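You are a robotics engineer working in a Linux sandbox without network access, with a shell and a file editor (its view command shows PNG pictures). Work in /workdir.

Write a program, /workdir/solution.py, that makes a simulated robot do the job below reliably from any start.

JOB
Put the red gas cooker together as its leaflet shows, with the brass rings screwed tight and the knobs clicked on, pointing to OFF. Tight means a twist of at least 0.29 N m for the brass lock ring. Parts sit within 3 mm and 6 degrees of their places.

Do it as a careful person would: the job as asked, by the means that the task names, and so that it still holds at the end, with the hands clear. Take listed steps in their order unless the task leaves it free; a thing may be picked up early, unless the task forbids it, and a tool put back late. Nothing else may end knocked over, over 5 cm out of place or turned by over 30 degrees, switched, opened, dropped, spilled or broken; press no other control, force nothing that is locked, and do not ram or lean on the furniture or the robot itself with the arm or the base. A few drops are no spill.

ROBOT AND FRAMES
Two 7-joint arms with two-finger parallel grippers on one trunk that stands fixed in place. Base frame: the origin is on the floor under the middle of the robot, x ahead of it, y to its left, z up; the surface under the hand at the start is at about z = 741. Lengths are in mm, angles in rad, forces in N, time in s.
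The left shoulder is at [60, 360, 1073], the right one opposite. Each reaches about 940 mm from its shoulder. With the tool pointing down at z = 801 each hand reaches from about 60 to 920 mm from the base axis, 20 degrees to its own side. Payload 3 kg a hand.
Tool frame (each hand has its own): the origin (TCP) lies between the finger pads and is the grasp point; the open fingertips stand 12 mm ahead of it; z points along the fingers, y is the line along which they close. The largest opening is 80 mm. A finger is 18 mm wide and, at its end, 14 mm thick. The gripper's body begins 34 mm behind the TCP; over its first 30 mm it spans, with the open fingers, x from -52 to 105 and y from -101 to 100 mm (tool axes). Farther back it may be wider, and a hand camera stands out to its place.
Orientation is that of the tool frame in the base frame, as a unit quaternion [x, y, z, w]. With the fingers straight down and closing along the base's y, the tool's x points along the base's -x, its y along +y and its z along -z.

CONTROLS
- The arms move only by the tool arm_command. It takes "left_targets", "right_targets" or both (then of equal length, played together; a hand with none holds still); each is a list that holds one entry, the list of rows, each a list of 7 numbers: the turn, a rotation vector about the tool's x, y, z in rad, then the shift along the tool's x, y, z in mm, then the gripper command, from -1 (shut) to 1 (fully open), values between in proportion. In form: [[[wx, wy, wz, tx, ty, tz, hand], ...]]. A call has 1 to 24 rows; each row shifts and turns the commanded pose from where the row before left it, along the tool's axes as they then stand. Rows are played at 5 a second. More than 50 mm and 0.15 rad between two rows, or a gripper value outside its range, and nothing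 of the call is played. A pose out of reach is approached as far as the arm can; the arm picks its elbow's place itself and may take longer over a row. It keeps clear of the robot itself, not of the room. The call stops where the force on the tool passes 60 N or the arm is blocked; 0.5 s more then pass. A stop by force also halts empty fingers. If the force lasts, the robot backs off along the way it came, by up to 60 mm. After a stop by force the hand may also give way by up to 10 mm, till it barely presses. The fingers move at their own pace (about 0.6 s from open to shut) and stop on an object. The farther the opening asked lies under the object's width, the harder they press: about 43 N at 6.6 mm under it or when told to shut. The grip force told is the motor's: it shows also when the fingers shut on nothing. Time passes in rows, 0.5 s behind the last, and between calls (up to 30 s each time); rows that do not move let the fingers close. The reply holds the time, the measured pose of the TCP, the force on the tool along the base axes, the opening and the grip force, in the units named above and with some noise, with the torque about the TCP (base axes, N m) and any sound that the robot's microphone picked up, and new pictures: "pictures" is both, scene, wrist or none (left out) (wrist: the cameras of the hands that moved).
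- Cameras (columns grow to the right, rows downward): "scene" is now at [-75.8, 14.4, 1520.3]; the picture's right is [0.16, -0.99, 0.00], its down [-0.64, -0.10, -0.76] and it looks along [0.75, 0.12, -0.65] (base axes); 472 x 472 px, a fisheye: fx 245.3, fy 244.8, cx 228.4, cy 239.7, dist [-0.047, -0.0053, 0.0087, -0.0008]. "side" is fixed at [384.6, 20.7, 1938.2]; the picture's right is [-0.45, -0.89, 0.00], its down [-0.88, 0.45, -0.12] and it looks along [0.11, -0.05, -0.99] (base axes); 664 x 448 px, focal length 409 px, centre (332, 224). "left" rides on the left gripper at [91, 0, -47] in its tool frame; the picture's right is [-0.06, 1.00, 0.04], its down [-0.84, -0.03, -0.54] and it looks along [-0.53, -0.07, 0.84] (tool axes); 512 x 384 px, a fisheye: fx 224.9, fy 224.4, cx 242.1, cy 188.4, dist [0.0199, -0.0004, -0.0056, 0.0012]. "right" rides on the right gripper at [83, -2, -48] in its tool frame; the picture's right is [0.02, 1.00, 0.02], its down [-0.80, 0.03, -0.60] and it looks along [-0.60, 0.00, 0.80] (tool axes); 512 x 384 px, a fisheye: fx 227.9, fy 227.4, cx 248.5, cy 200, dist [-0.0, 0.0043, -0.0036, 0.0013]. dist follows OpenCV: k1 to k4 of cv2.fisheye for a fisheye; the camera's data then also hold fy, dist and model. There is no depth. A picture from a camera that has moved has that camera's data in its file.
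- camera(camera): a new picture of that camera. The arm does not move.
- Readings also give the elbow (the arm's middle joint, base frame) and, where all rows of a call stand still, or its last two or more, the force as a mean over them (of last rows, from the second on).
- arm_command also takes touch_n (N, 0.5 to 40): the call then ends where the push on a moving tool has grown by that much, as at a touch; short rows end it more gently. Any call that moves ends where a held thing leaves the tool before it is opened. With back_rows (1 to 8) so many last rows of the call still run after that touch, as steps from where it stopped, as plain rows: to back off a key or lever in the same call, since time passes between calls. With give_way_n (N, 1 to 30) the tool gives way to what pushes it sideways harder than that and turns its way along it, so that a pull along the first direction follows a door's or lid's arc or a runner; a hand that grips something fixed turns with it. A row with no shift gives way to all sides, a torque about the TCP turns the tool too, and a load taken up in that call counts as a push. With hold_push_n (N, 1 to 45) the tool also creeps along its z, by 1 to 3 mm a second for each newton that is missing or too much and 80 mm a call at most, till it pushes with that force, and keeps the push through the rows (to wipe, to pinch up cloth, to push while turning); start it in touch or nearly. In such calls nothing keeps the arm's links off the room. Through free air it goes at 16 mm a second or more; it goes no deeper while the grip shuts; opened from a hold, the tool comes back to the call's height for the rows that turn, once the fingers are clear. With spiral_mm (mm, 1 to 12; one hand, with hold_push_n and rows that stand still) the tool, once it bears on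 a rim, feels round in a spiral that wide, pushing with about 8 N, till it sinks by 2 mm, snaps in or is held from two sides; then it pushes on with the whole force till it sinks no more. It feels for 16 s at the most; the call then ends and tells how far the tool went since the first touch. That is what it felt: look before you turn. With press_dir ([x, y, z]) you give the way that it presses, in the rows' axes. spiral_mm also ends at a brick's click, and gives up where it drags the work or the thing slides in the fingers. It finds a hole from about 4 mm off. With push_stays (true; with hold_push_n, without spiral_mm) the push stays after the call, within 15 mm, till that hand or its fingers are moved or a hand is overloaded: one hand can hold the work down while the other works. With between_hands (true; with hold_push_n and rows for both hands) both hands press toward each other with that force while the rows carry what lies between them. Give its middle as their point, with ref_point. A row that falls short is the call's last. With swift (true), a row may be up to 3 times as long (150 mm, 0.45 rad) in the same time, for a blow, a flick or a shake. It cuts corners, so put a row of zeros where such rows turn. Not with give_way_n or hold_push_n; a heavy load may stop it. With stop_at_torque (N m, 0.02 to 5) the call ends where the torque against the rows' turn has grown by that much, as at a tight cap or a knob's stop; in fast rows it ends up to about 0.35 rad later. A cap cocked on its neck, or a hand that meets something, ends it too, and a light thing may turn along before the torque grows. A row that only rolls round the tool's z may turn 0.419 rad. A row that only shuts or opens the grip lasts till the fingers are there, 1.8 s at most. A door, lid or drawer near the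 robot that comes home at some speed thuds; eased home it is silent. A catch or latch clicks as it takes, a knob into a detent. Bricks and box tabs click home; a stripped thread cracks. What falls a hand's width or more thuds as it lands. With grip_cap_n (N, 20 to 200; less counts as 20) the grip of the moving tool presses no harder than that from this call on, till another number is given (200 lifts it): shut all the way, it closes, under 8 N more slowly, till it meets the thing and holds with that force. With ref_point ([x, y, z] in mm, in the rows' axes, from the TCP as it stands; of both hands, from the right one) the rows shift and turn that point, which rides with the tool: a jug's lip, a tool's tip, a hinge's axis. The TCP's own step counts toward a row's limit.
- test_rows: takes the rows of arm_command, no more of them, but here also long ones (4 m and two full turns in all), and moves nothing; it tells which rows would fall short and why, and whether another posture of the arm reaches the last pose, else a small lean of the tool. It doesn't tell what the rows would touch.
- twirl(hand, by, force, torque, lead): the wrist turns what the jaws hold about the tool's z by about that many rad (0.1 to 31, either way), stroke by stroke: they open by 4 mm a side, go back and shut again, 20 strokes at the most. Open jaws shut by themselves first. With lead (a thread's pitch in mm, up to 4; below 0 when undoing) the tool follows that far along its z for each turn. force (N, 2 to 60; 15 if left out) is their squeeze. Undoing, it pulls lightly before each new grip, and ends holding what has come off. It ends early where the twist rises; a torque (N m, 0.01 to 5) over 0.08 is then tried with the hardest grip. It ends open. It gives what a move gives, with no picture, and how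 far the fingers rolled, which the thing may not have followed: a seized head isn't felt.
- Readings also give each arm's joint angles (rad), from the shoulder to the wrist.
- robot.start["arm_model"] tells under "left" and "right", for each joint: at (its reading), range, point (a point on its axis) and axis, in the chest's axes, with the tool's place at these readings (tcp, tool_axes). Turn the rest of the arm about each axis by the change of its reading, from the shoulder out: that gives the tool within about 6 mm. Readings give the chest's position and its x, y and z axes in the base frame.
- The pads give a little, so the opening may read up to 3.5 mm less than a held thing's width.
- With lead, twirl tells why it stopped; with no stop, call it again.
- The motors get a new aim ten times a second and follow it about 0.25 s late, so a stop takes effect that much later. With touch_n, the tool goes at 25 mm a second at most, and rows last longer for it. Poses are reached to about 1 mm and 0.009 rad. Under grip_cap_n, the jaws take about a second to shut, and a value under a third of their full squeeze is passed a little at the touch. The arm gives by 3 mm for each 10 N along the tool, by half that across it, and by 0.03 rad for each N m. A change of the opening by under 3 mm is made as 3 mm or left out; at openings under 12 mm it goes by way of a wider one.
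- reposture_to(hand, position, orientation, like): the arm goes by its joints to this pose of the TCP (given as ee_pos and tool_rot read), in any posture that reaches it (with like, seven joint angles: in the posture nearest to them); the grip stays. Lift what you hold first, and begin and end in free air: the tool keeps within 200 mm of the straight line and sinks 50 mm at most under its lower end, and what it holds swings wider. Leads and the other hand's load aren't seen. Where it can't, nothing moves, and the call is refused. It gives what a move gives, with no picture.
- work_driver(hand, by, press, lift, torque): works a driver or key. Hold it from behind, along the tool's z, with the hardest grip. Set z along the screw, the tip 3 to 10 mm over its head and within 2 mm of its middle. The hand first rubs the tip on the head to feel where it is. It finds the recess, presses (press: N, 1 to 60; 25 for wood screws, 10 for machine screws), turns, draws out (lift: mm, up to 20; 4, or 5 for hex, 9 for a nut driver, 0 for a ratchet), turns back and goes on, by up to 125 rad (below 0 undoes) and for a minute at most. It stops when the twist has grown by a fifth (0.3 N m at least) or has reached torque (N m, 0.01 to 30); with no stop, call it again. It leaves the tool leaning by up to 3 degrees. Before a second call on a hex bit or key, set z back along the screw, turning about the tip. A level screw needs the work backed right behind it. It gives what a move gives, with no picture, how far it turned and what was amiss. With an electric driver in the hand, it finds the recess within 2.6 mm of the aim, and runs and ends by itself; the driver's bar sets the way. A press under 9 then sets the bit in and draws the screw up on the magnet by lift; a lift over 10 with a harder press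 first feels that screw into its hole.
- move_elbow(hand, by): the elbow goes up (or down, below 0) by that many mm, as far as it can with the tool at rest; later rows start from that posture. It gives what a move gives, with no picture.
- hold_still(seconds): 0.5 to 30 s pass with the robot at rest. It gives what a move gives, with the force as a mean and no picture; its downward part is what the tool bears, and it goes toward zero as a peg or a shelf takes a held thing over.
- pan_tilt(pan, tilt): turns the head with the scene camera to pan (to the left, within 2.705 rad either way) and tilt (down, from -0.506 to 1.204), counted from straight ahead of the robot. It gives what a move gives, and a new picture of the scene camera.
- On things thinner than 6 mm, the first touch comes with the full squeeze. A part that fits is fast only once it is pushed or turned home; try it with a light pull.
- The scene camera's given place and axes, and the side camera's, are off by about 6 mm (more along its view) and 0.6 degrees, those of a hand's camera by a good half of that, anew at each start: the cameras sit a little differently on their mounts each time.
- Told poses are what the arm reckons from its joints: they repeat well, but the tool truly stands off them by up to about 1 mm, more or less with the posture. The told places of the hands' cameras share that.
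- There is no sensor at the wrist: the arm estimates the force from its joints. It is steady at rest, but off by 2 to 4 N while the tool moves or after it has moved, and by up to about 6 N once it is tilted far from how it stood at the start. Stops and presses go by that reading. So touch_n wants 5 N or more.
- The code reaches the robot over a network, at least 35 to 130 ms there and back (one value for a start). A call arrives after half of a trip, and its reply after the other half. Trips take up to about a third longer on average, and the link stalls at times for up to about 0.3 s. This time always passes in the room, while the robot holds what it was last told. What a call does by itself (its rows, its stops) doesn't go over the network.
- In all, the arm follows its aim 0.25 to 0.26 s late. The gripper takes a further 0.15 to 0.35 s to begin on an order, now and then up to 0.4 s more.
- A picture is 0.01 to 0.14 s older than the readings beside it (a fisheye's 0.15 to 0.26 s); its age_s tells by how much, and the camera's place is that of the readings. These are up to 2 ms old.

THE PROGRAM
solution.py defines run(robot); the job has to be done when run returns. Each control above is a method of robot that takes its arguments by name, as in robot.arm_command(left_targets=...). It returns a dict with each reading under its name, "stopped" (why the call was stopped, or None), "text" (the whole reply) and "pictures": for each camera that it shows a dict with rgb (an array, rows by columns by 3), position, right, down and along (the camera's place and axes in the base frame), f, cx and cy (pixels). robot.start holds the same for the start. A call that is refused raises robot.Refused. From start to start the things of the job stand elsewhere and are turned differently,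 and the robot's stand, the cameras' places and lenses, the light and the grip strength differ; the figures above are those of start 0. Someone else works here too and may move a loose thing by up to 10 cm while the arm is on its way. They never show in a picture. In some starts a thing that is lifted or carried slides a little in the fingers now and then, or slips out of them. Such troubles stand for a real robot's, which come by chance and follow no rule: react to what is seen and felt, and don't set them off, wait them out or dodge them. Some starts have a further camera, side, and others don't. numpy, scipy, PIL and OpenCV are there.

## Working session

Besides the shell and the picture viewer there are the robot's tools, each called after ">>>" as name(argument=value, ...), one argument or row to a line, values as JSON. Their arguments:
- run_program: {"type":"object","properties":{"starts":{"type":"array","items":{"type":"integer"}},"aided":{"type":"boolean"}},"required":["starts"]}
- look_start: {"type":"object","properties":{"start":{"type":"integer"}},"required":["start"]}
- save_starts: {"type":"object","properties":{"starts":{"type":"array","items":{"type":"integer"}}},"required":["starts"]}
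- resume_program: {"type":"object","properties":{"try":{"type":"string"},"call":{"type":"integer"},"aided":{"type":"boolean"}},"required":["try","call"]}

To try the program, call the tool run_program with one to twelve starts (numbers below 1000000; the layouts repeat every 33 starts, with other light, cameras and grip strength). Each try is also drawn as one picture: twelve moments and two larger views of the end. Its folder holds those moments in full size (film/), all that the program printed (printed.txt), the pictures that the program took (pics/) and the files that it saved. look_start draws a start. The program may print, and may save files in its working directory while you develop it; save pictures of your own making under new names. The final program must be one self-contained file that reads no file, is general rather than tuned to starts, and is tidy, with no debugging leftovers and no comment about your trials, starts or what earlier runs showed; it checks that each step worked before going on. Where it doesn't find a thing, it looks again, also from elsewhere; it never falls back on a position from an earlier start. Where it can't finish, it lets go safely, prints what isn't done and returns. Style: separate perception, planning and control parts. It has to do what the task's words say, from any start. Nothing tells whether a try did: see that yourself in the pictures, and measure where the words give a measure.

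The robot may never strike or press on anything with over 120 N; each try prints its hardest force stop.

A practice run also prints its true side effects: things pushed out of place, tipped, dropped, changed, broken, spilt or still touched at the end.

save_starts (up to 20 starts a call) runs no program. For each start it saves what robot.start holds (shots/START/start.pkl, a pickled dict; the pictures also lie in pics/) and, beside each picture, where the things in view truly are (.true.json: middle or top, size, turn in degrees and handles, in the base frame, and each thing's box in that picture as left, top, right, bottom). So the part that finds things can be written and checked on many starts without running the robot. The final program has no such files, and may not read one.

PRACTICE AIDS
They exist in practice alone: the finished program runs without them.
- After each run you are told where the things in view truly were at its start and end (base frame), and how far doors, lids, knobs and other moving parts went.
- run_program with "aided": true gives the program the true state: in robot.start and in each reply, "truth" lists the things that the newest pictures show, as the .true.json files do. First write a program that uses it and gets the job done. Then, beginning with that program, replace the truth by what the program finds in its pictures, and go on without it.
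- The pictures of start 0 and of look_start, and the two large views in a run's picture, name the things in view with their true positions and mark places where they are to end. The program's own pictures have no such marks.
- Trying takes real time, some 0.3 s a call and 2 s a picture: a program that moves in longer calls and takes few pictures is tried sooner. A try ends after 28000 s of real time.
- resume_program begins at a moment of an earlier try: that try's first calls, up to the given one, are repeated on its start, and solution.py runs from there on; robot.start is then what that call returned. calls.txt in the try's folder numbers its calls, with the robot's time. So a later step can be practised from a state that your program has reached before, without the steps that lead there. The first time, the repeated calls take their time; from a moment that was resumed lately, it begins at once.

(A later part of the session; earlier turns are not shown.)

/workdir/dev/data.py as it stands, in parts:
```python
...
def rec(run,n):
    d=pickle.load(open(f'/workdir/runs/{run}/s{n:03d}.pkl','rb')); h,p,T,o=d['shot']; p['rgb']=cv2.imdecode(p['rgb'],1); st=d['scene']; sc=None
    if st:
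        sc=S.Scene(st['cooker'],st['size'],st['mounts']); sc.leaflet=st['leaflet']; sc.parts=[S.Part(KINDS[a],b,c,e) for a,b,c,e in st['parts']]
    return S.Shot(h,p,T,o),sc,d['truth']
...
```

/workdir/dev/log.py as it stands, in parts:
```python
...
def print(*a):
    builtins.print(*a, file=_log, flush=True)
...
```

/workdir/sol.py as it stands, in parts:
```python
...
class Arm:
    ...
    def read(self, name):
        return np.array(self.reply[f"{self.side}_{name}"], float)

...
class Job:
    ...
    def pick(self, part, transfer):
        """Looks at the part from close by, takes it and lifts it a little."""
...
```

```bash
cd /workdir && ls runs | tail -12; for r in runs/023_*; do echo == $r; grep -nE "^(PICK|TROUBLE|CRASH|not done)|UNREACH|STOCK" $r/log.txt | cut -c1-150; done
```

```text
021_start35
021_start36
021_start37
021_start39
021_start40
021_start51
022_start37
023_start35
023_start36
023_start37
023_start40
023_start51
== runs/023_start35
36:  STOCK missing [] size 1.001 [779.4 -3.0 795.6 0.0 0.0 -0.3]
38:PICK drip bowl right [486.6 206.1 757.5 -60.0 0.0 40.0] [738.4 -92.9 813.3 -90.3 0.0 40.0] 1.0 t 87.0
66:PICK drip bowl right [615.5 -311.4 757.5 -250.0 0.0 40.0] [738.3 87.7 813.3 -90.2 0.0 40.0] 0.56 t 126.0
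95:PICK lock ring left [637.4 -49.9 758.5 -10.0 30.0 0.0] [799.5 86.6 817.8 -0.3 30.0 0.0] 0.51 t 173.1
192:PICK lock ring right [479.7 -183.6 758.4 -130.0 22.0 0.0] [799.2 -92.9 817.2 9.7 22.0 0.0] 0.39 t 373.2
289:PICK large flame spreader left [537.6 -118.6 756.9 -40.0 22.0 0.0] [798.7 86.6 834.0 -0.1 22.0 0.0] 0.34 t 576.2
315:PICK small flame spreader right [557.3 125.9 757.1 -200.0 22.0 0.0] [798.7 -92.7 834.0 9.7 22.0 0.0] 0.38 t 614.2
340:PICK small burner cover right [450.0 -17.4 756.3 -150.0 22.0 0.0] [798.8 -93.3 850.4 -0.1 22.0 0.0] 0.17 t 646.4
366:PICK large burner cover left [613.0 75.0 756.3 10.0 22.0 0.0] [798.8 87.2 850.4 -0.1 22.0 0.0] 0.11 t 684.8
391:PICK knob left [666.6 206.0 768.9 177.1 0.0 0.0] [705.5 38.1 827.8 -0.3 0.0 0.0] 1.26 t 713.0
420:PICK knob right [617.0 -168.9 768.6 -175.8 0.0 0.0] [705.0 -42.3 827.9 -0.4 0.0 0.0] 0.53 t 756.8
439:TROUBLE the knob stopped 8 mm over its seat
448:PICK knob right [617.2 -168.6 768.4 -175.2 0.0 0.0] [704.4 -43.1 827.9 -0.2 0.0 0.0] 0.53 t 798.9
458:TROUBLE the right arm was stopped: stopped in row 8 (right hand): the held thing left the tool; the commanded pose is now the measured one
479:  STOCK missing ['knob'] size 1.001 [778.7 -3.3 796.0 0.0 -0.0 -0.2]
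480:TROUBLE the knob was not found
501:  STOCK missing ['knob'] size 1.001 [778.7 -3.3 796.0 0.0 -0.0 -0.2]
502:TROUBLE the knob was not found
523:  STOCK missing ['knob'] size 1.001 [778.7 -3.3 796.0 0.0 -0.0 -0.2]
524:TROUBLE the knob was not found
528:not done: [('knob', 'right'), ('pot stand', 'left'), ('pot stand', 'right')]
== runs/023_start36
36:  STOCK missing [] size 0.958 [764.0 111.2 788.4 0.0 0.0 8.5]
37:PICK drip bowl left [643.9 417.7 752.0 240.0 0.0 -40.0] [715.0 180.9 805.8 108.5 0.0 -40.0] 0.79 t 62.4
66:PICK drip bowl right [651.9 -175.9 752.3 -230.0 0.0 40.0] [737.9 20.0 805.7 -81.9 0.0 40.0] 0.72 t 116.5
95:PICK lock ring left [443.2 -110.4 753.7 -20.0 22.0 0.0] [795.9 28.4 809.3 -1.7 22.0 0.0] 0.56 t 157.7
227:PICK lock ring left [414.3 -23.4 752.7 -0.0 12.0 0.0] [773.0 198.6 809.1 -2.4 12.0 0.0] 0.5 t 361.5
233:TROUBLE the fingers met something over the lock ring
236:PICK lock ring left [414.3 -22.7 752.6 10.0 12.0 0.0] [773.0 198.6 809.1 -2.4 12.0 0.0] 0.51 t 372.4
240:  STOCK missing [] size 0.958 [765.5 110.6 788.7 0.0 -0.0 7.6]
241:TROUBLE the lock ring is not where it was
244:PICK lock ring left [427.1 -72.8 752.6 -40.0 12.0 0.0] [773.0 198.6 809.1 -2.4 12.0 0.0] 0.54 t 377.4
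345:PICK large flame spreader left [559.2 -41.6 759.1 -10.0 22.0 0.0] [775.5 198.2 833.1 7.4 22.0 0.0] 0.35 t 568.2
371:PICK small flame spreader right [747.6 -181.4 752.3 10.0 22.0 0.0] [797.6 27.4 825.9 27.4 22.0 0.0] 0.33 t 604.5
397:PICK small burner cover left [415.0 116.0 751.6 120.0 22.0 0.0] [798.5 26.4 841.4 -12.4 22.0 0.0] 0.15 t 641.9
422:PICK large burner cover left [539.7 74.1 751.7 140.0 22.0 0.0] [775.0 198.8 841.8 7.5 22.0 0.0] 0.15 t 669.7
447:PICK knob left [573.9 191.5 763.3 224.8 0.0 0.0] [702.3 63.2 820.0 187.3 0.0 0.0] 0.56 t 699.6
479:PICK knob left [481.1 243.7 763.2 45.7 0.0 0.0] [694.6 138.3 820.4 187.5 0.0 0.0] 0.53 t 737.5
511:PICK pot stand right [849.0 -230.5 795.6 -152.9 -25.0 0.0] [777.8 -7.3 850.3 -127.1 -25.0 0.0] 0.64 t 777.2
537:PICK pot stand left [801.7 405.1 794.5 31.2 12.0 0.0] [754.0 163.7 848.8 53.0 12.0 0.0] 0.09 t 809.1
550:TROUBLE the cooker is not where it was
559:PICK pot stand left [800.9 405.1 794.9 31.1 12.0 0.0] [754.0 163.7 848.8 53.0 12.0 0.0] 0.09 t 843.2
572:TROUBLE the cooker is not where it was
581:PICK pot stand left [801.0 405.9 795.2 30.8 12.0 0.0] [754.0 163.7 848.8 53.0 12.0 0.0] 0.09 t 871.8
594:TROUBLE the cooker is not where it was
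603:PICK pot stand left [801.0 406.8 795.5 30.6 12.0 0.0] [754.0 163.7 848.8 53.0 12.0 0.0] 0.09 t 900.6
616:TROUBLE the cooker is not where it was
625:PICK pot stand left [802.0 407.6 795.6 30.3 12.0 0.0] [754.0 163.7 848.8 53.0 12.0 0.0] 0.09 t 929.1
638:TROUBLE the cooker is not where it was
648:not done: [('pot stand', 'left')]
== runs/023_start37
36:  STOCK missing [] size 0.97 [765.5 -56.2 800.2 0.0 0.0 -11.3]
38:PICK drip bowl right [603.2 -347.0 762.8 -220.0 0.0 40.0] [742.7 27.0 817.7 -91.3 0.0 40.0] 0.93 t 81.2
67:PICK drip bowl left [588.9 223.4 763.4 250.0 0.0 -40.0] [712.7 -123.5 817.8 68.7 0.0 -40.0] 0.54 t 118.6
95:PICK lock ring left [531.7 91.7 764.5 140.0 22.0 0.0] [802.2 25.2 821.4 -21.4 22.0 0.0] 0.51 t 154.6
104:TROUBLE the left arm was stopped: stopped in row 4 (left hand): the held thing left the tool; the commanded pose is now the measured one
109:TROUBLE the lock ring does not show in the hand
113:PICK lock ring right [443.0 -51.6 764.2 -120.0 22.0 0.0] [767.6 -145.9 821.4 -11.4 22.0 0.0] 0.45 t 181.5
227:  STOCK missing [] size 0.97 [765.8 -57.5 800.1 0.0 0.0 -11.2]
229:PICK lock ring left [529.0 91.6 764.2 140.0 22.0 0.0] [801.7 24.4 821.4 -21.2 22.0 0.0] 0.51 t 402.2
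391:PICK large flame spreader left [545.9 -100.2 762.7 -40.0 22.0 0.0] [802.3 26.1 838.2 -11.3 22.0 0.0] 0.35 t 647.8
417:PICK small flame spreader right [443.0 45.7 763.1 -0.0 22.0 0.0] [768.2 -145.7 838.1 -1.2 22.0 0.0] 0.24 t 683.3
442:PICK small burner cover right [602.9 169.6 762.5 40.0 22.0 0.0] [768.4 -146.8 854.1 -1.0 22.0 0.0] 0.27 t 712.7
468:PICK large burner cover left [589.0 35.0 762.5 150.0 22.0 0.0] [801.8 25.3 854.0 -11.0 22.0 0.0] 0.17 t 746.7
494:PICK knob right [452.4 -112.4 774.1 -41.0 0.0 0.0] [703.3 -4.0 832.0 -191.3 0.0 0.0] 0.53 t 783.4
522:PICK knob right [526.7 -183.7 774.1 -143.9 0.0 0.0] [687.9 -79.7 831.8 -191.0 0.0 0.0] 0.46 t 815.9
551:PICK pot stand left [737.3 249.9 806.9 39.7 22.0 0.0] [767.0 2.9 862.1 33.9 22.0 0.0] 0.25 t 847.9
568:TROUBLE the cooker is not where it was
577:PICK pot stand left [738.0 250.7 807.1 40.0 22.0 0.0] [767.4 2.3 862.3 33.7 22.0 0.0] 0.25 t 880.9
594:TROUBLE the cooker is not where it was
603:PICK pot stand left [737.3 250.6 807.3 39.8 22.0 0.0] [767.1 2.9 862.2 33.8 22.0 0.0] 0.25 t 910.5
620:TROUBLE the cooker is not where it was
629:PICK pot stand left [737.2 249.8 807.5 39.8 22.0 0.0] [766.9 3.7 862.1 33.8 22.0 0.0] 0.25 t 939.8
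646:TROUBLE the cooker is not where it was
655:PICK pot stand left [737.1 249.6 807.7 39.6 22.0 0.0] [767.2 3.0 862.0 33.8 22.0 0.0] 0.24 t 968.4
672:TROUBLE the cooker is not where it was
681:PICK pot stand left [736.9 249.2 807.8 39.7 22.0 0.0] [767.3 3.3 861.9 33.7 22.0 0.0] 0.25 t 996.8
698:TROUBLE the cooker is not where it was
708:not done: [('pot stand', 'left'), ('pot stand', 'right')]
== runs/023_start40
36:  STOCK missing [] size 0.988 [825.8 -199.2 796.7 0.0 0.0 -6.1]
38:PICK drip bowl right [649.2 167.0 758.5 -20.0 0.0 40.0] [776.5 -283.4 814.4 -96.1 0.0 40.0] 0.94 t 80.4
66:PICK drip bowl right [560.4 -490.3 758.9 -270.0 0.0 40.0] [795.6 -105.7 814.5 -96.0 0.0 40.0] 0.47 t 119.9
94:PICK lock ring right [488.3 -88.2 760.3 -130.0 30.0 0.0] [855.6 -111.9 818.7 13.8 30.0 0.0] 0.56 t 161.0
273:PICK lock ring right [645.8 -197.6 759.9 -20.0 22.0 0.0] [837.7 -289.2 818.7 -16.2 22.0 0.0] 0.36 t 437.7
375:PICK large flame spreader right [692.8 36.4 758.1 10.0 22.0 0.0] [855.0 -114.0 834.9 13.9 22.0 0.0] 0.38 t 633.4
400:PICK small flame spreader right [635.7 -314.4 758.5 -40.0 22.0 0.0] [836.9 -289.9 835.2 -16.2 22.0 0.0] 0.23 t 660.5
425:PICK large burner cover right [579.7 -94.4 758.2 -130.0 30.0 0.0] [855.7 -113.5 851.6 4.0 30.0 0.0] 0.23 t 685.3
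450:PICK small burner cover right [548.9 20.2 757.0 10.0 12.0 0.0] [836.9 -289.8 850.4 -6.2 12.0 0.0] 0.17 t 713.6
475:PICK knob right [516.4 -206.3 770.1 -163.9 0.0 0.0] [749.6 -231.7 829.2 -6.1 0.0 0.0] 0.53 t 739.7
503:PICK knob right [468.8 -281.4 770.1 -89.3 0.0 0.0] [757.5 -152.2 829.1 -186.1 0.0 0.0] 0.5 t 774.3
532:PICK pot stand left [839.1 71.3 803.7 25.7 32.0 0.0] [561.7 -8.1 804.5 169.1 32.0 0.0] 0.59 t 813.8
541:TROUBLE the left arm was stopped: stopped in row 4 (left hand): the held thing left the tool; the commanded pose is now the measured one
545:PICK pot stand right [904.9 -536.0 803.6 -166.7 -25.0 0.0] [822.2 -139.3 860.2 -140.9 -25.0 0.0] 1.84 t 836.9
588:  STOCK missing [] size 0.988 [826.6 -199.0 797.3 -0.0 0.0 -6.4]
590:PICK pot stand left [837.0 70.5 803.4 25.5 22.0 0.0] [518.3 -51.6 804.0 -11.4 22.0 0.0] 1.08 t 905.3
607:PICK pot stand right [568.4 -18.3 803.2 -101.4 12.0 0.0] [809.8 -256.4 859.1 -51.4 12.0 0.0] 0.11 t 940.1
620:TROUBLE the cooker is not where it was
629:PICK pot stand right [568.0 -18.5 803.5 -101.1 12.0 0.0] [809.8 -256.4 859.1 -51.4 12.0 0.0] 0.11 t 972.6
642:TROUBLE the cooker is not where it was
651:PICK pot stand right [568.5 -18.0 803.8 -101.3 12.0 0.0] [809.8 -256.4 859.1 -51.4 12.0 0.0] 0.11 t 1001.8
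661:TROUBLE the right arm was stopped: stopped in row 4 (right hand): the held thing left the tool; the commanded pose is now the measured one
665:not done: [('pot stand', 'right')]
== runs/023_start51
36:  STOCK missing [] size 1.056 [833.0 -68.3 805.9 0.0 0.0 -6.5]
38:PICK drip bowl right [595.6 -292.8 764.3 -190.0 0.0 40.0] [780.1 -158.0 824.1 -96.5 0.0 40.0] 1.1 t 81.2
67:PICK drip bowl left [686.5 241.8 764.7 210.0 0.0 -40.0] [802.0 31.0 823.9 83.6 0.0 -40.0] 0.83 t 120.1
95:PICK lock ring left [625.6 186.4 765.6 180.0 38.0 0.0] [865.8 22.0 827.5 -26.9 38.0 0.0] 0.92 t 153.5
258:PICK lock ring right [560.9 -70.3 765.0 -160.0 22.0 0.0] [843.3 -166.4 826.9 -16.7 22.0 0.0] 0.33 t 403.1
373:PICK large flame spreader left [635.0 -89.3 763.7 -10.0 38.0 0.0] [866.6 22.1 846.3 -26.4 38.0 0.0] 0.92 t 605.1
382:TROUBLE the left arm was stopped: stopped in row 4 (left hand): the held thing left the tool; the commanded pose is now the measured one
391:PICK large flame spreader left [634.6 -89.1 763.7 -10.0 38.0 0.0] [866.6 22.1 846.3 -26.4 38.0 0.0] 0.92 t 634.1
417:PICK small flame spreader right [589.5 106.3 763.7 40.0 22.0 0.0] [843.4 -166.1 845.2 3.3 22.0 0.0] 0.16 t 667.3
443:PICK large burner cover left [683.8 115.2 763.6 -0.0 30.0 0.0] [865.5 22.3 863.8 -26.4 30.0 0.0] 0.86 t 706.9
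469:PICK small burner cover right [479.5 -118.5 763.2 -130.0 22.0 0.0] [844.1 -165.6 862.8 -6.7 22.0 0.0] 0.14 t 743.1
495:PICK knob left [680.5 0.2 778.0 35.6 12.0 0.0] [761.7 -19.1 841.0 -6.5 12.0 0.0] 1.23 t 778.2
505:TROUBLE the left arm was stopped: stopped in row 8 (left hand): the held thing left the tool; the commanded pose is now the measured one
509:PICK knob right [675.5 -203.6 776.4 -181.0 0.0 0.0] [752.1 -103.1 839.4 -6.5 0.0 0.0] 0.92 t 803.9
559:  STOCK missing ['knob'] size 1.056 [834.4 -70.1 806.4 0.0 -0.0 -6.5]
560:TROUBLE the knob was not found
581:  STOCK missing ['knob'] size 1.056 [834.4 -70.1 806.4 0.0 -0.0 -6.5]
582:TROUBLE the knob was not found
603:  STOCK missing ['knob'] size 1.056 [834.4 -70.1 806.4 0.0 -0.0 -6.5]
604:TROUBLE the knob was not found
625:  STOCK missing ['knob'] size 1.056 [834.4 -70.1 806.4 0.0 -0.0 -6.5]
626:TROUBLE the knob was not found
630:not done: [('knob', 'left'), ('pot stand', 'left'), ('pot stand', 'right')]
```

```bash
cd /workdir && for x in "35 420 460" "37 95 112" "40 532 545" "40 651 665" "51 373 391" "51 495 509" "36 227 244"; do set -- $x; echo == $1; sed -n "$2,$3p" runs/023_start$1/log.txt | sed -E 's/ q\[[^]]*\]//' | cut -c1-190; done
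```

```text
== 35
PICK knob right [617.0 -168.9 768.6 -175.8 0.0 0.0] [705.0 -42.3 827.9 -0.4 0.0 0.0] 0.53 t 756.8
   760.9 r to [617.0 -168.9 823.6 -175.8 0.0 0.0] e [0.8 -0.4 0.5 -0.4 -0.2 -0.2] F [2.1 -1.5 0.6] Tz 0.05 w 49.3/50  
   shot 53
  PART knob True [0.77, 0.9] [-0.2 -0.2 -0.1 0.0 -0.0 0.7] -175.2 TRUE d[-1.2 -0.4 0.5] yaw 185.0 tilt 0
   763.0 r to [617.2 -168.6 787.6 -175.2 0.0 0.0] e [-0.2 -0.6 0.4 0.4 0.2 0.2] F [1.8 -1.2 0.4] Tz -0.12 w 27.6/28   
   765.1 r to [617.2 -168.6 768.4 -175.2 0.0 0.0] e [-0.3 0.7 0.3 -0.0 0.1 -0.3] F [-1.6 -3.2 0.0] Tz -0.17 w 27.6/28 {'touch_n': 8}  
   766.9 r to [617.2 -168.6 768.4 -175.2 0.0 0.0] e [-0.3 0.7 0.3 -0.0 0.1 -0.3] F [-1.6 -3.4 -0.1] Tz -0.17 w 11.2/0 {'grip_cap_n': 26}  
   768.2 r to [617.2 -168.6 768.4 -175.2 0.0 0.0] e [-0.3 0.7 0.3 -0.0 0.1 -0.3] F [-1.6 -3.3 -0.2] Tz -0.17 w 10.8/0 {'grip_cap_n': 200}  
   769.6 r to [617.2 -168.6 798.4 -175.2 0.0 0.0] e [-0.6 0.5 -0.3 -0.0 0.1 -0.3] F [-0.5 -1.9 0.2] Tz -0.17 w 10.8/0   
   776.5 r to [705.0 -42.3 887.9 -0.4 0.0 0.0] e [1.0 0.1 -0.3 -0.5 0.0 -0.3] F [0.3 -1.8 0.0] Tz 0.0 w 10.8/0   
   shot 54
  HELD [0.93] [-0.4 -0.4 -0.0 -0.0 0.0 -0.1] tilt 0.3 TRUE d[1.4 0.7 0.3] yaw -1.0 tilt 0
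  COOKER True [0.71] [-0.4 -0.9 0.0 -0.0 0.0 0.1]
   778.4 r to [705.1 -42.8 851.9 -0.2 0.0 0.0] e [-0.5 0.7 0.1 0.5 -0.0 0.1] F [-1.5 -2.1 -0.8] Tz -0.01 w 10.8/0   
   shot 55
  HELD [0.82] [-0.1 -0.3 -0.4 0.0 -0.3 -0.1] tilt 0.3 TRUE d[1.5 0.3 0.3] yaw 0.0 tilt 0
  COOKER True [0.69] [-0.3 0.2 0.0 -0.0 0.0 0.1]
   780.2 r to [704.7 -42.8 843.4 -0.2 -0.3 -0.0] e [0.1 -1.0 0.2 -0.2 0.3 0.1] F [0.4 0.9 1.7] Tz -0.03 w 10.8/0   
   782.1 r to [704.7 -42.8 826.3 -0.2 -0.3 -0.0] e [-0.3 0.7 9.8 -0.2 -0.3 -0.3] F [-0.9 -1.6 0.3] Tz -0.13 w 10.8/0 {'touch_n': 8}  stopped in row 7 (right hand): the force on the tool chan
TROUBLE the knob stopped 8 mm over its seat
   784.0 r to [704.4 -42.1 876.1 -0.3 -0.6 -0.3] e [0.1 -0.3 -0.1 0.0 0.1 0.0] F [1.1 -1.6 -1.6] Tz -0.17 w 10.8/0   
   790.9 r to [617.2 -168.6 798.4 -175.2 0.0 0.0] e [0.2 -0.1 -1.1 0.2 -0.2 -0.2] F [0.7 -1.4 -0.2] Tz -0.17 w 10.8/0   
   shot 56
  HELD [0.9] [-0.3 -0.4 0.0 0.0 -0.4 -0.1] tilt 0.2 TRUE d[-0.8 -0.9 -0.4] yaw 185.0 tilt 0
   794.5 r to [616.8 -169.1 767.4 -175.1 -0.4 -0.0] e [0.9 -0.2 5.1 0.0 0.1 -0.2] F [0.4 0.6 0.1] Tz -0.09 w 10.5/0 {'touch_n': 8}  stopped in row 13 (right hand): the force on the tool chan
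   795.5 r to [617.7 -169.3 772.5 -175.1 -0.2 -0.2] e [-0.1 0.0 -0.1 0.0 0.0 0.0] F [-0.1 1.6 -0.4] Tz -0.07 w 21.7/22 {'grip_cap_n': 200}  
   797.1 r to [617.7 -169.3 797.5 -175.1 -0.2 -0.2] e [-0.7 0.4 0.0 0.0 0.0 0.0] F [-0.1 -2.2 -2.1] Tz -0.01 w 21.7/22   
   798.9 r to [617.0 -168.9 827.5 -175.1 -0.2 -0.2] e [0.0 -0.1 0.0 0.1 -0.0 0.0] F [1.3 -2.1 0.7] Tz -0.17 w 80.1/80   
PICK knob right [617.2 -168.6 768.4 -175.2 0.0 0.0] [704.4 -43.1 827.9 -0.2 0.0 0.0] 0.53 t 798.9
   800.9 r to [617.2 -168.6 823.4 -175.2 0.0 0.0] e [0.3 0.2 -0.4 0.2 0.2 0.2] F [2.3 0.3 -1.2] Tz 0.03 w 50.0/50  
   shot 57
  PART knob True [0.77, 0.9] [-0.2 0.6 -0.2 0.0 -0.0 -0.1] -175.2 TRUE d[-0.4 0.2 0.6] yaw 185.0 tilt 0
   803.1 r to [617.4 -169.2 787.4 -175.2 0.0 0.0] e [0.3 0.0 0.6 -0.3 -0.3 0.4] F [0.3 -1.2 0.5] Tz -0.07 w 28.0/28   
   805.1 r to [617.4 -169.2 768.3 -175.2 0.0 0.0] e [-0.4 -0.3 -0.4 -0.2 0.1 -0.1] F [0.7 -0.7 0.0] Tz -0.06 w 28.0/28 {'touch_n': 8}  
   807.1 r to [617.4 -169.2 768.3 -175.2 0.0 0.0] e [-0.5 -0.4 -0.4 -0.2 0.1 -0.1] F [0.5 -0.7 0.2] Tz -0.04 w 11.2/0 {'grip_cap_n': 26}  
   808.4 r to [617.4 -169.2 768.3 -175.2 0.0 0.0] e [-0.3 -0.2 -0.2 -0.2 -0.0 -0.5] F [0.1 -0.5 -0.7] Tz -0.09 w 10.8/0 {'grip_cap_n': 200}  
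   809.8 r to [617.4 -169.2 798.3 -175.2 0.0 0.0] e [-0.5 -0.5 -0.5 -0.2 0.1 -0.3] F [-0.8 -1.8 -0.9] Tz -0.03 w 10.8/0   
   812.1 r to [704.4 -43.1 888.0 -0.2 0.0 0.0] e [-71.5 -104.1 17.6 -144.4 0.1 -0.3] F [0.9 -1.3 1.2] Tz 0.07 w 0.0/0   heard: thud|stopped in row 8 (right hand): the held thing left the too
TROUBLE the right arm was stopped: stopped in row 8 (right hand): the held thing left the tool; the commanded pose is now the measured one
   813.3 r to [632.9 -147.2 905.6 -144.6 0.1 -0.3] e [-0.2 0.0 0.1 -0.1 0.0 0.0] F [0.9 -1.5 1.8] Tz 0.06 w 11.9/12 {'grip_cap_n': 200}  
   815.3 r to [632.9 -147.2 955.6 -144.6 0.1 -0.3] e [0.0 0.3 -0.3 -0.1 0.0 0.0] F [-0.8 -0.9 1.7] Tz -0.09 w 11.9/12   
== 37
PICK lock ring left [531.7 91.7 764.5 140.0 22.0 0.0] [802.2 25.2 821.4 -21.4 22.0 0.0] 0.51 t 154.6
   161.8 l to [531.7 91.7 819.5 140.0 22.0 0.0] e [-1.0 -0.2 1.1 0.3 0.1 -0.2] F [-0.6 -0.1 0.9] Tz 0.06 w 58.0/58  
   shot 23
  PART lock ring True [0.86] [-0.2 0.7 -0.1 -0.0 -0.0 -0.0] -0.0 TRUE d[1.5 -0.4 -0.6] yaw 219.0 tilt 0
   164.0 l to [531.5 92.4 780.2 140.0 22.0 -0.0] e [0.2 -0.3 0.3 0.3 0.1 -0.2] F [-1.5 -0.7 2.2] Tz 0.05 w 58.0/58   
   165.6 l to [531.5 92.4 764.4 140.0 22.0 -0.0] e [0.1 0.0 -0.1 -0.5 -0.1 0.3] F [-2.4 -2.4 1.7] Tz -0.13 w 58.0/58 {'touch_n': 8}  
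   166.9 l to [531.5 92.4 764.4 140.0 22.0 -0.0] e [0.1 0.0 -0.2 -0.4 -0.1 0.3] F [-2.3 -2.1 1.6] Tz -0.12 w 42.6/0 {'grip_cap_n': 26}  
   168.3 l to [531.5 92.4 764.4 140.0 22.0 -0.0] e [0.1 -0.1 -0.2 -0.5 -0.1 0.3] F [-2.2 -2.2 1.6] Tz -0.12 w 42.6/0 {'grip_cap_n': 200}  
   169.6 l to [531.5 92.4 794.4 140.0 22.0 -0.0] e [-0.2 0.4 -1.1 -0.3 -0.2 0.3] F [-3.0 -0.6 -0.3] Tz -0.14 w 32.7/0   stopped in row 4 (left hand): the held thing left the tool; the comman
TROUBLE the left arm was stopped: stopped in row 4 (left hand): the held thing left the tool; the commanded pose is now the measured one
   171.4 l to [531.3 92.8 833.3 139.7 21.8 0.3] e [-0.1 0.7 0.1 -0.2 -0.0 0.0] F [-1.3 -1.6 -0.7] Tz -0.29 w 0.0/0   
   173.6 l to [531.5 92.4 794.4 140.0 22.0 -0.0] e [0.1 -0.4 0.0 0.3 -0.1 -0.3] F [-1.7 -0.3 0.0] Tz -0.05 w 0.0/0   
   shot 24
  HELD [0.08, 0.36] False TRUE d[-2.7 -1.1 -30.6] yaw 214.0 tilt 0
TROUBLE the lock ring does not show in the hand
   175.2 l to [531.6 92.0 794.4 140.3 21.9 -0.3] e [0.0 -0.2 -0.3 -0.0 0.2 0.2] F [-2.4 -1.5 2.7] Tz -0.1 w 12.0/12 {'grip_cap_n': 200}  
   177.2 l to [531.6 92.0 844.4 140.3 21.9 -0.3] e [-0.1 -0.3 -0.3 -0.0 0.1 0.2] F [-0.1 -1.6 -0.6] Tz -0.17 w 12.0/12   
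   181.5 l to [430.0 480.0 1060.0 180.0 0.0 0.0] e [0.5 0.8 -0.5 -0.1 0.3 0.2] F [-1.2 -2.2 -0.7] Tz 0.13 w 12.0/12  
== 40
PICK pot stand left [839.1 71.3 803.7 25.7 32.0 0.0] [561.7 -8.1 804.5 169.1 32.0 0.0] 0.59 t 813.8
   819.4 l to [839.1 71.3 858.7 25.7 32.0 0.0] e [-0.4 0.1 -0.6 -0.1 -0.2 0.2] F [0.6 -1.2 -0.1] Tz -0.03 w 50.0/50  
   shot 57
  PART pot stand True [0.83] [0.9 0.7 0.2 0.0 -0.0 0.4] 26.1 TRUE d[0.1 -0.7 0.2] yaw 161.0 tilt 0
   821.6 l to [839.7 72.0 824.1 26.1 32.0 0.0] e [0.8 -0.4 0.9 0.2 0.4 -0.1] F [1.3 0.0 -1.0] Tz 0.08 w 26.0/26   
   823.6 l to [839.7 72.0 803.9 26.1 32.0 0.0] e [-0.6 -0.0 -0.4 -0.2 -0.2 -0.0] F [1.5 -1.1 0.7] Tz 0.14 w 26.0/26 {'touch_n': 8}  
   826.1 l to [839.7 72.0 803.9 26.1 32.0 0.0] e [-0.6 -0.0 -0.1 -0.1 -0.2 -0.1] F [2.0 -1.3 0.8] Tz 0.03 w 5.5/0 {'grip_cap_n': 26}  
   827.4 l to [839.7 72.0 803.9 26.1 32.0 0.0] e [-0.6 -0.0 -0.1 -0.1 -0.2 -0.1] F [1.8 -0.9 1.1] Tz 0.09 w 5.3/0 {'grip_cap_n': 200}  
   828.5 l to [839.7 72.0 833.9 26.1 32.0 0.0] e [-0.2 0.6 -0.3 -0.2 -0.2 -0.0] F [0.3 -1.2 -0.9] Tz -0.33 w 0.0/0   stopped in row 4 (left hand): the held thing left the tool; the commanded
TROUBLE the left arm was stopped: stopped in row 4 (left hand): the held thing left the tool; the commanded pose is now the measured one
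   829.7 l to [839.5 72.6 833.6 25.9 31.8 -0.0] e [0.1 0.0 0.0 0.1 -0.0 -0.0] F [0.3 -1.0 -0.8] Tz -0.35 w 12.0/12 {'grip_cap_n': 200}  
   831.7 l to [839.5 72.6 883.6 25.9 31.8 -0.0] e [-0.3 0.2 0.5 0.1 -0.1 -0.0] F [1.3 -1.4 -1.3] Tz -0.13 w 12.0/12   
   836.9 l to [430.0 480.0 1060.0 180.0 0.0 0.0] e [-0.2 0.0 -0.3 -0.1 0.1 0.1] F [-1.4 -0.2 -0.4] Tz -0.05 w 12.0/12  
PICK pot stand right [904.9 -536.0 803.6 -166.7 -25.0 0.0] [822.2 -139.3 860.2 -140.9 -25.0 0.0] 1.84 t 836.9
== 40
PICK pot stand right [568.5 -18.0 803.8 -101.3 12.0 0.0] [809.8 -256.4 859.1 -51.4 12.0 0.0] 0.11 t 1001.8
   1003.7 r to [568.5 -18.0 858.8 -101.3 12.0 0.0] e [0.3 0.5 -0.1 0.1 0.1 -0.1] F [-0.9 -1.4 0.8] Tz -0.09 w 49.8/50  
   shot 78
  PART pot stand True [0.76] [-0.7 -0.0 0.2 -0.0 0.0 -0.5] -101.8 TRUE d[0.7 0.0 -1.2] yaw 123.0 tilt 0
   1005.7 r to [569.0 -17.4 825.5 -101.8 12.0 -0.0] e [-0.3 0.2 -0.1 -0.1 0.0 0.4] F [-0.9 -0.5 1.4] Tz 0.25 w 25.8/26   
   1007.7 r to [569.0 -17.4 804.0 -101.8 12.0 -0.0] e [0.3 -0.5 0.0 0.1 -0.3 -0.4] F [-2.0 -1.5 0.8] Tz 0.13 w 25.8/26 {'touch_n': 8}  
   1010.1 r to [569.0 -17.4 804.0 -101.8 12.0 -0.0] e [0.4 -0.5 0.3 0.0 -0.5 -0.2] F [-2.3 -1.5 0.7] Tz 0.11 w 5.5/0 {'grip_cap_n': 26}  
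   1011.4 r to [569.0 -17.4 804.0 -101.8 12.0 -0.0] e [0.4 -0.5 0.3 0.0 -0.5 -0.2] F [-2.4 -1.3 2.2] Tz 0.1 w 5.3/0 {'grip_cap_n': 200}  
   1012.8 r to [569.0 -17.4 834.0 -101.8 12.0 -0.0] e [0.6 -0.9 0.0 0.1 -0.2 -0.1] F [-0.9 -1.6 1.0] Tz 0.12 w 5.3/0   
   1014.3 r to [809.8 -256.4 915.0 -51.4 12.0 0.0] e [-240.5 238.5 30.7 -50.3 0.0 -0.2] F [-0.7 -1.1 0.7] Tz 0.24 w 0.0/0   stopped in row 4 (right hand): the held thing left the tool; the c
TROUBLE the right arm was stopped: stopped in row 4 (right hand): the held thing left the tool; the commanded pose is now the measured one
   1015.4 r to [569.3 -17.9 945.7 -101.7 12.0 -0.2] e [0.1 0.1 0.0 0.0 0.0 0.0] F [-0.7 -1.1 0.6] Tz 0.23 w 12.0/12 {'grip_cap_n': 200}  
   1017.4 r to [569.3 -17.9 995.7 -101.7 12.0 -0.2] e [-0.4 -0.3 0.5 0.0 0.0 0.0] F [-0.4 -0.8 -0.2] Tz 0.16 w 12.0/12   
   1022.0 r to [430.0 -480.0 1060.0 -180.0 0.0 0.0] e [0.1 0.2 0.1 0.2 -0.2 0.0] F [-2.1 -1.8 1.6] Tz 0.18 w 12.0/12  
not done: [('pot stand', 'right')]
== 51
PICK large flame spreader left [635.0 -89.3 763.7 -10.0 38.0 0.0] [866.6 22.1 846.3 -26.4 38.0 0.0] 0.92 t 605.1
   613.6 l to [635.0 -89.3 818.7 -10.0 38.0 0.0] e [0.4 0.6 0.1 -0.1 -0.2 0.2] F [0.9 2.6 0.1] Tz -0.32 w 76.0/76  
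   shot 33
  PART large flame spreader True [0.91] [-0.4 0.2 0.0 0.0 0.0 -0.0] -0.0 TRUE d[1.4 -0.9 1.6] yaw 185.0 tilt 0
   615.6 l to [634.6 -89.1 790.7 -10.0 38.0 -0.0] e [0.1 -0.1 0.3 0.2 0.3 -0.3] F [0.0 0.0 -1.9] Tz -0.08 w 76.0/76   
   617.9 l to [634.6 -89.1 763.7 -10.0 38.0 -0.0] e [0.4 0.1 -0.3 0.2 -0.2 -0.3] F [2.0 1.8 -0.9] Tz -0.14 w 76.0/76 {'touch_n': 8}  
   619.5 l to [634.6 -89.1 763.7 -10.0 38.0 -0.0] e [-0.5 0.3 -0.6 -0.0 -0.2 0.2] F [-0.2 2.2 1.7] Tz -0.17 w 58.9/0 {'grip_cap_n': 26}  
   620.3 l to [634.6 -89.1 763.7 -10.0 38.0 -0.0] e [-0.5 0.4 -0.6 -0.1 -0.2 0.1] F [-0.3 2.0 1.7] Tz -0.17 w 58.9/0 {'grip_cap_n': 200}  
   621.7 l to [634.6 -89.1 793.7 -10.0 38.0 -0.0] e [0.2 0.3 0.3 -0.1 -0.2 0.1] F [0.7 -0.6 -1.9] Tz -0.03 w 47.2/0   stopped in row 4 (left hand): the held thing left the tool; the commande
TROUBLE the left arm was stopped: stopped in row 4 (left hand): the held thing left the tool; the commanded pose is now the measured one
   624.3 l to [634.8 -88.8 834.0 -10.1 37.8 0.1] e [0.0 -0.7 -1.2 0.0 -0.1 -0.0] F [1.5 1.1 -2.4] Tz -0.18 w 0.0/0   
   626.5 l to [634.6 -89.1 793.7 -10.0 38.0 -0.0] e [-0.7 0.1 0.9 -0.0 0.2 0.2] F [-0.7 1.2 -1.1] Tz -0.11 w 0.0/0   
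   shot 34
  HELD [0.42, 0.38] [2.5 0.1 0.1 0.0 -2.2 0.0] tilt 2.4 TRUE d[0.5 0.3 -29.4] yaw 185.0 tilt 0
   629.0 l to [632.8 -88.8 762.7 -10.0 35.8 -0.0] e [0.4 -0.4 22.5 0.0 0.4 -0.2] F [0.8 0.7 -0.8] Tz -0.07 w 0.0/0 {'touch_n': 8}  stopped in row 7 (left hand): the force on the tool changed
   630.6 l to [633.2 -89.2 785.2 -9.9 36.3 -0.2] e [0.7 0.5 0.1 0.1 -0.1 0.1] F [1.0 1.1 -1.8] Tz -0.09 w 70.2/71 {'grip_cap_n': 200}  
   632.2 l to [633.2 -89.2 810.2 -9.9 36.3 -0.2] e [0.3 0.5 -0.5 0.1 -0.1 0.1] F [0.6 0.8 -0.5] Tz -0.14 w 70.2/71   
   634.1 l to [633.5 -88.7 839.7 -9.8 36.2 -0.2] e [0.5 0.3 -0.4 0.0 0.0 0.0] F [-0.8 0.7 -1.8] Tz -0.12 w 80.0/80   
PICK large flame spreader left [634.6 -89.1 763.7 -10.0 38.0 0.0] [866.6 22.1 846.3 -26.4 38.0 0.0] 0.92 t 634.1
== 51
PICK knob left [680.5 0.2 778.0 35.6 12.0 0.0] [761.7 -19.1 841.0 -6.5 12.0 0.0] 1.23 t 778.2
   783.9 l to [680.5 0.2 833.0 35.6 12.0 0.0] e [2.4 1.8 0.0 0.1 0.1 -0.2] F [0.3 1.4 0.6] Tz 0.1 w 49.9/50  
   shot 51
  PART knob True [0.8, 0.92] [0.0 0.4 -0.1 0.0 -0.0 0.0] 35.6 TRUE d[0.7 -0.5 0.5] yaw 36.0 tilt 0
   786.1 l to [680.3 0.5 796.0 35.6 12.0 0.0] e [-0.3 -0.4 0.6 0.2 -0.4 0.2] F [0.3 -0.5 -0.2] Tz 0.11 w 28.1/28   
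   788.2 l to [680.3 0.5 777.9 35.6 12.0 0.0] e [0.6 0.6 -0.6 0.1 0.2 -0.1] F [-0.1 0.5 0.3] Tz 0.06 w 28.1/28 {'touch_n': 8}  
   789.8 l to [680.3 0.5 777.9 35.6 12.0 0.0] e [0.6 0.7 -0.5 0.1 0.2 -0.1] F [-0.2 0.5 0.3] Tz 0.04 w 12.1/0 {'grip_cap_n': 26}  
   790.6 l to [680.3 0.5 777.9 35.6 12.0 0.0] e [0.6 0.7 -0.5 0.1 0.2 -0.1] F [-0.1 0.5 0.3] Tz 0.05 w 12.1/0 {'grip_cap_n': 200}  
   792.0 l to [680.3 0.5 807.9 35.6 12.0 0.0] e [0.3 0.4 -0.5 0.2 0.2 -0.1] F [-0.8 0.4 0.6] Tz 0.09 w 12.1/0   
   794.4 l to [761.7 -19.1 901.6 -6.5 12.0 0.0] e [-32.1 8.8 18.7 16.5 -0.1 -0.1] F [-0.4 1.0 0.5] Tz 0.02 w 0.0/0   heard: thud|stopped in row 8 (left hand): the held thing left the tool; t
TROUBLE the left arm was stopped: stopped in row 8 (left hand): the held thing left the tool; the commanded pose is now the measured one
   795.4 l to [729.6 -10.3 920.3 10.0 11.9 -0.1] e [-0.4 0.0 0.0 -0.1 -0.0 -0.1] F [0.1 1.1 -0.6] Tz 0.01 w 12.1/12 {'grip_cap_n': 200}  
   797.4 l to [729.6 -10.3 970.3 10.0 11.9 -0.1] e [0.3 -0.2 0.0 -0.1 -0.0 -0.1] F [-1.3 0.2 1.0] Tz -0.01 w 12.1/12   
   803.9 l to [430.0 480.0 1060.0 180.0 0.0 0.0] e [0.3 -0.1 0.1 -0.3 0.1 0.0] F [-0.7 1.8 0.7] Tz 0.09 w 12.1/12  
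PICK knob right [675.5 -203.6 776.4 -181.0 0.0 0.0] [752.1 -103.1 839.4 -6.5 0.0 0.0] 0.92 t 803.9
== 36
PICK lock ring left [414.3 -23.4 752.7 -0.0 12.0 0.0] [773.0 198.6 809.1 -2.4 12.0 0.0] 0.5 t 361.5
   365.8 l to [414.3 -23.4 807.7 -0.0 12.0 0.0] e [-0.5 1.1 -0.1 -0.1 0.2 0.0] F [1.2 1.4 -0.6] Tz -0.07 w 58.0/58  
   shot 28
  PART lock ring True [0.84] [0.0 0.7 -0.0 -0.0 0.0 -0.0] -0.0 TRUE d[-0.3 -0.3 0.3] yaw 201.0 tilt 0
   367.9 l to [414.3 -22.7 769.2 0.0 12.0 -0.0] e [0.6 -0.4 0.4 -0.1 -0.2 0.1] F [0.8 0.7 -1.4] Tz -0.07 w 58.0/58   
   369.6 l to [414.3 -22.7 752.6 0.0 12.0 -0.0] e [-0.1 -0.2 9.0 0.0 -0.1 -0.5] F [0.6 1.7 1.1] Tz -0.1 w 58.0/58 {'touch_n': 8}  stopped in row 6 (left hand): the force on the tool changed 
TROUBLE the fingers met something over the lock ring
   370.4 l to [414.2 -22.9 761.6 0.0 11.9 -0.5] e [0.0 0.0 0.0 -0.0 0.0 0.1] F [0.7 1.5 0.2] Tz -0.08 w 58.0/58 {'grip_cap_n': 200}  
   372.4 l to [414.2 -22.9 811.6 0.0 11.9 -0.5] e [0.2 0.1 -0.1 0.1 -0.0 0.2] F [-0.7 2.3 -0.5] Tz -0.09 w 58.0/58   
PICK lock ring left [414.3 -22.7 752.6 10.0 12.0 0.0] [773.0 198.6 809.1 -2.4 12.0 0.0] 0.51 t 372.4
   374.2 l to [414.3 -22.7 807.6 10.0 12.0 0.0] e [0.1 -0.8 -0.2 0.1 0.3 0.4] F [-0.3 1.8 -1.8] Tz -0.07 w 58.0/58  
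   shot 29
  PART lock ring False [0.1] [-0.0 0.0 0.0 0.0 0.0 -0.0] -0.0 TRUE d[12.7 -50.3 0.3] yaw 201.0 tilt 0
  STOCK missing [] size 0.958 [765.5 110.6 788.7 0.0 -0.0 7.6]
TROUBLE the lock ring is not where it was
   375.4 l to [414.4 -23.5 807.4 10.1 12.3 0.4] e [0.1 0.1 0.2 0.0 0.0 0.0] F [-0.2 1.6 -1.7] Tz -0.07 w 58.0/58 {'grip_cap_n': 200}  
   377.4 l to [414.4 -23.5 857.4 10.1 12.3 0.4] e [0.1 0.7 0.3 0.0 0.0 0.0] F [0.9 2.3 -2.5] Tz -0.1 w 58.0/58   
PICK lock ring left [427.1 -72.8 752.6 -40.0 12.0 0.0] [773.0 198.6 809.1 -2.4 12.0 0.0] 0.54 t 377.4
```

```bash
cd /workdir && cat > dev/slips.py <<'E'
import glob,sys,re
tot=0
for f in sorted(glob.glob('/workdir/runs/%s/log.txt'%sys.argv[1])):
    L=open(f).read().splitlines(); n=0; out=[]
    for i,l in enumerate(L):
        if l.startswith('PICK'): n+=1; pick=l
        if 'the held thing left' in l and not l.startswith('TROUBLE'): out.append(f"{n}:{pick[5:pick.index('[')].strip()}")
    tot+=n; print(f.split('/')[-2],n,out)
print(tot)
E
python dev/slips.py '*'; ls runs/023_start35 | head -20; ls runs/023_start35/film; grep -n "shot" runs/023_start35/log.txt | tail -26 | head -10;  grep -n "shot" runs/023_start51/log.txt | tail -34 | head -10
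```

```text
021_start35 5 []
021_start36 4 []
021_start37 10 []
021_start39 4 []
021_start40 8 ['6:drip bowl left']
021_start51 12 []
023_start35 11 ['11:knob right']
023_start36 18 []
023_start37 17 ['3:lock ring left']
023_start40 16 ['11:pot stand left', '16:pot stand right']
023_start51 11 ['5:large flame spreader left', '10:knob left']
116
calls.txt
film
film.png
log.txt
pics
printed.txt
s001.pkl
s002.pkl
s003.pkl
s004.pkl
s005.pkl
s006.pkl
s007.pkl
s008.pkl
s009.pkl
s010.pkl
s011.pkl
s012.pkl
s013.pkl
s014.pkl
00_0s.png
01_43s.png
02_67s.png
03_121s.png
04_155s.png
05_217s.png
06_276s.png
07_385s.png
08_480s.png
09_674s.png
10_791s.png
11_920s.png
442:   shot 56
450:   shot 57
463:   shot 58
465:   shot 59
467:   shot 60
469:   shot 61
472:   shot 62
474:   shot 63
476:   shot 64
478:   shot 65
523:   shot 54
538:   shot 55
543:   shot 56
545:   shot 57
547:   shot 58
549:   shot 59
552:   shot 60
554:   shot 61
556:   shot 62
558:   shot 63
```

```bash
cd /workdir && cat camlib.py | head -60; python - <<'E'
import sys; sys.path.insert(0,'dev')
from data import *
for run,ns in (('023_start35',range(58,66)),('023_start51',range(56,64))):
    for n in ns:
        sh,sc,T=rec(run,n)
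        print(run,n,[t for t in T if t['name'].endswith('knob')and t['centre'][2]<780])
E
```

```text
import numpy as np, cv2, json
def load(path):
    c=json.load(open(path+'.json')); c={k:(np.array(v,float) if isinstance(v,list) else v) for k,v in c.items()}
    c['rgb']=cv2.imread(path+'.png')[:,:,::-1].copy(); return c
def project(c,P):
    P=np.asarray(P,float); R=np.array([c['right'],c['down'],c['along']])
    q=(P-c['position'])@R.T
    if c.get('model')=='fisheye':
        r=np.hypot(q[...,0],q[...,1]); th=np.arctan2(r,q[...,2]); k=c['dist']; t2=th*th
        td=th*(1+t2*(k[0]+t2*(k[1]+t2*(k[2]+t2*k[3])))); s=td/np.maximum(r,1e-9)
        return np.stack([c['f']*q[...,0]*s+c['cx'],c.get('fy',c['f'])*q[...,1]*s+c['cy']],-1)
    return np.stack([c['f']*q[...,0]/q[...,2]+c['cx'],c.get('fy',c['f'])*q[...,1]/q[...,2]+c['cy']],-1)
def rays(c,uv):
    uv=np.asarray(uv,float); x=(uv[...,0]-c['cx'])/c['f']; y=(uv[...,1]-c['cy'])/c.get('fy',c['f'])
    R=np.array([c['right'],c['down'],c['along']])
    if c.get('model')=='fisheye':
        td=np.hypot(x,y); th=td.copy(); k=c['dist']
        for _ in range(8):
            t2=th*th; th=td/(1+t2*(k[0]+t2*(k[1]+t2*(k[2]+t2*k[3]))))
        s=np.sin(th)/np.maximum(td,1e-9); d=np.stack([x*s,y*s,np.cos(th)],-1)
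    else:
        d=np.stack([x,y,np.ones_like(x)],-1); d/=np.linalg.norm(d,axis=-1,keepdims=True)
    return d@R
def plane(c,uv,z):
    d=rays(c,uv); t=(z-c['position'][2])/d[...,2]; return c['position']+d*t[...,None]
def warp(c,O,ex,ey,w,h,interp=cv2.INTER_CUBIC):
    j,i=np.meshgrid(np.arange(w)-(w-1)/2,np.arange(h)-(h-1)/2)
    P=np.asarray(O,float)+j[...,None]*np.asarray(ex,float)+i[...,None]*np.asarray(ey,float)
    uv=project(c,P).astype(np.float32)
    return cv2.remap(c['rgb'],uv[...,0],uv[...,1],interp)
def top(c,O,res,w,h):
    return warp(c,O,[0,-res,0],[-res,0,0],w,h)
def save(n,im): cv2.imwrite(n,im[:,:,::-1] if im.ndim==3 else im)
def grid(ims,n):
    h=max(i.shape[0] for i in ims); w=max(i.shape[1] for i in ims)
    G=np.zeros((h*((len(ims)+n-1)//n),w*n,3),np.uint8)
    for k,i in enumerate(ims):
        if i.ndim==2: i=np.dstack([i]*3)
        G[k//n*h:k//n*h+i.shape[0],k%n*w:k%n*w+i.shape[1]]=i
    return G
def gam(im,g=0.6): return (255*(im/255.)**g).astype(np.uint8)
def ruled(im,res,step=10):
    im=im.copy(); h,w=im.shape[:2]; o=im.copy()
    for k in range(-30,31):
        x=int(round((w-1)/2+k*step/res)); y=int(round((h-1)/2+k*step/res))
        cv2.line(o,(x,0),(x,h),(0,255,0),1); cv2.line(o,(0,y),(w,y),(0,255,0),1)
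    im=cv2.addWeighted(im,0.75,o,0.25,0)
    for k in range(-30,31):
        x=int(round((w-1)/2+k*step/res)); y=int(round((h-1)/2+k*step/res))
        cv2.putText(im,str(k*step),(x+2,12),0,0.4,(255,255,0),1); cv2.putText(im,str(-k*step),(2,y-2),0,0.4,(255,255,0),1)
    return im
023_start35 58 [{'name': 'cooker knob', 'centre': [574.0, -149.0, 756.0], 'size': [32.0, 32.0, 27.0], 'yaw': -48.0, 'tilt': 90, 'foot_top_z': [733.0, 778.0]}]
023_start35 59 [{'name': 'cooker knob', 'centre': [574.0, -149.0, 756.0], 'size': [32.0, 32.0, 27.0], 'yaw': -48.0, 'tilt': 90, 'foot_top_z': [733.0, 778.0]}]
023_start35 60 [{'name': 'cooker knob', 'centre': [574.0, -149.0, 756.0], 'size': [32.0, 32.0, 27.0], 'yaw': -48.0, 'tilt': 90, 'foot_top_z': [733.0, 778.0]}]
023_start35 61 [{'name': 'cooker knob', 'centre': [574.0, -149.0, 756.0], 'size': [32.0, 32.0, 27.0], 'yaw': -48.0, 'tilt': 90, 'foot_top_z': [733.0, 778.0]}]
023_start35 62 [{'name': 'cooker knob', 'centre': [574.0, -149.0, 756.0], 'size': [32.0, 32.0, 27.0], 'yaw': -48.0, 'tilt': 90, 'foot_top_z': [733.0, 778.0]}]
023_start35 63 [{'name': 'cooker knob', 'centre': [574.0, -149.0, 756.0], 'size': [32.0, 32.0, 27.0], 'yaw': -48.0, 'tilt': 90, 'foot_top_z': [733.0, 778.0]}]
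023_start35 64 [{'name': 'cooker knob', 'centre': [574.0, -149.0, 756.0], 'size': [32.0, 32.0, 27.0], 'yaw': -48.0, 'tilt': 90, 'foot_top_z': [733.0, 778.0]}]
023_start35 65 [{'name': 'cooker knob', 'centre': [574.0, -149.0, 756.0], 'size': [32.0, 32.0, 27.0], 'yaw': -48.0, 'tilt': 90, 'foot_top_z': [733.0, 778.0]}]
023_start51 56 [{'name': 'cooker knob', 'centre': [595.0, 64.0, 761.0], 'size': [34.0, 34.0, 29.0], 'yaw': -97.0, 'tilt': 129, 'foot_top_z': [739.0, 783.0]}]
023_start51 57 [{'name': 'cooker knob', 'centre': [595.0, 64.0, 761.0], 'size': [34.0, 34.0, 29.0], 'yaw': -97.0, 'tilt': 129, 'foot_top_z': [739.0, 783.0]}]
023_start51 58 [{'name': 'cooker knob', 'centre': [595.0, 64.0, 761.0], 'size': [34.0, 34.0, 29.0], 'yaw': -97.0, 'tilt': 129, 'foot_top_z': [739.0, 783.0]}]
023_start51 59 [{'name': 'cooker knob', 'centre': [595.0, 64.0, 761.0], 'size': [34.0, 34.0, 29.0], 'yaw': -97.0, 'tilt': 129, 'foot_top_z': [739.0, 783.0]}]
023_start51 60 [{'name': 'cooker knob', 'centre': [595.0, 64.0, 761.0], 'size': [34.0, 34.0, 29.0], 'yaw': -97.0, 'tilt': 129, 'foot_top_z': [739.0, 783.0]}]
023_start51 61 [{'name': 'cooker knob', 'centre': [595.0, 64.0, 761.0], 'size': [34.0, 34.0, 29.0], 'yaw': -97.0, 'tilt': 129, 'foot_top_z': [739.0, 783.0]}]
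023_start51 62 [{'name': 'cooker knob', 'centre': [595.0, 64.0, 761.0], 'size': [34.0, 34.0, 29.0], 'yaw': -97.0, 'tilt': 129, 'foot_top_z': [739.0, 783.0]}]
023_start51 63 [{'name': 'cooker knob', 'centre': [595.0, 64.0, 761.0], 'size': [34.0, 34.0, 29.0], 'yaw': -97.0, 'tilt': 129, 'foot_top_z': [739.0, 783.0]}]
```

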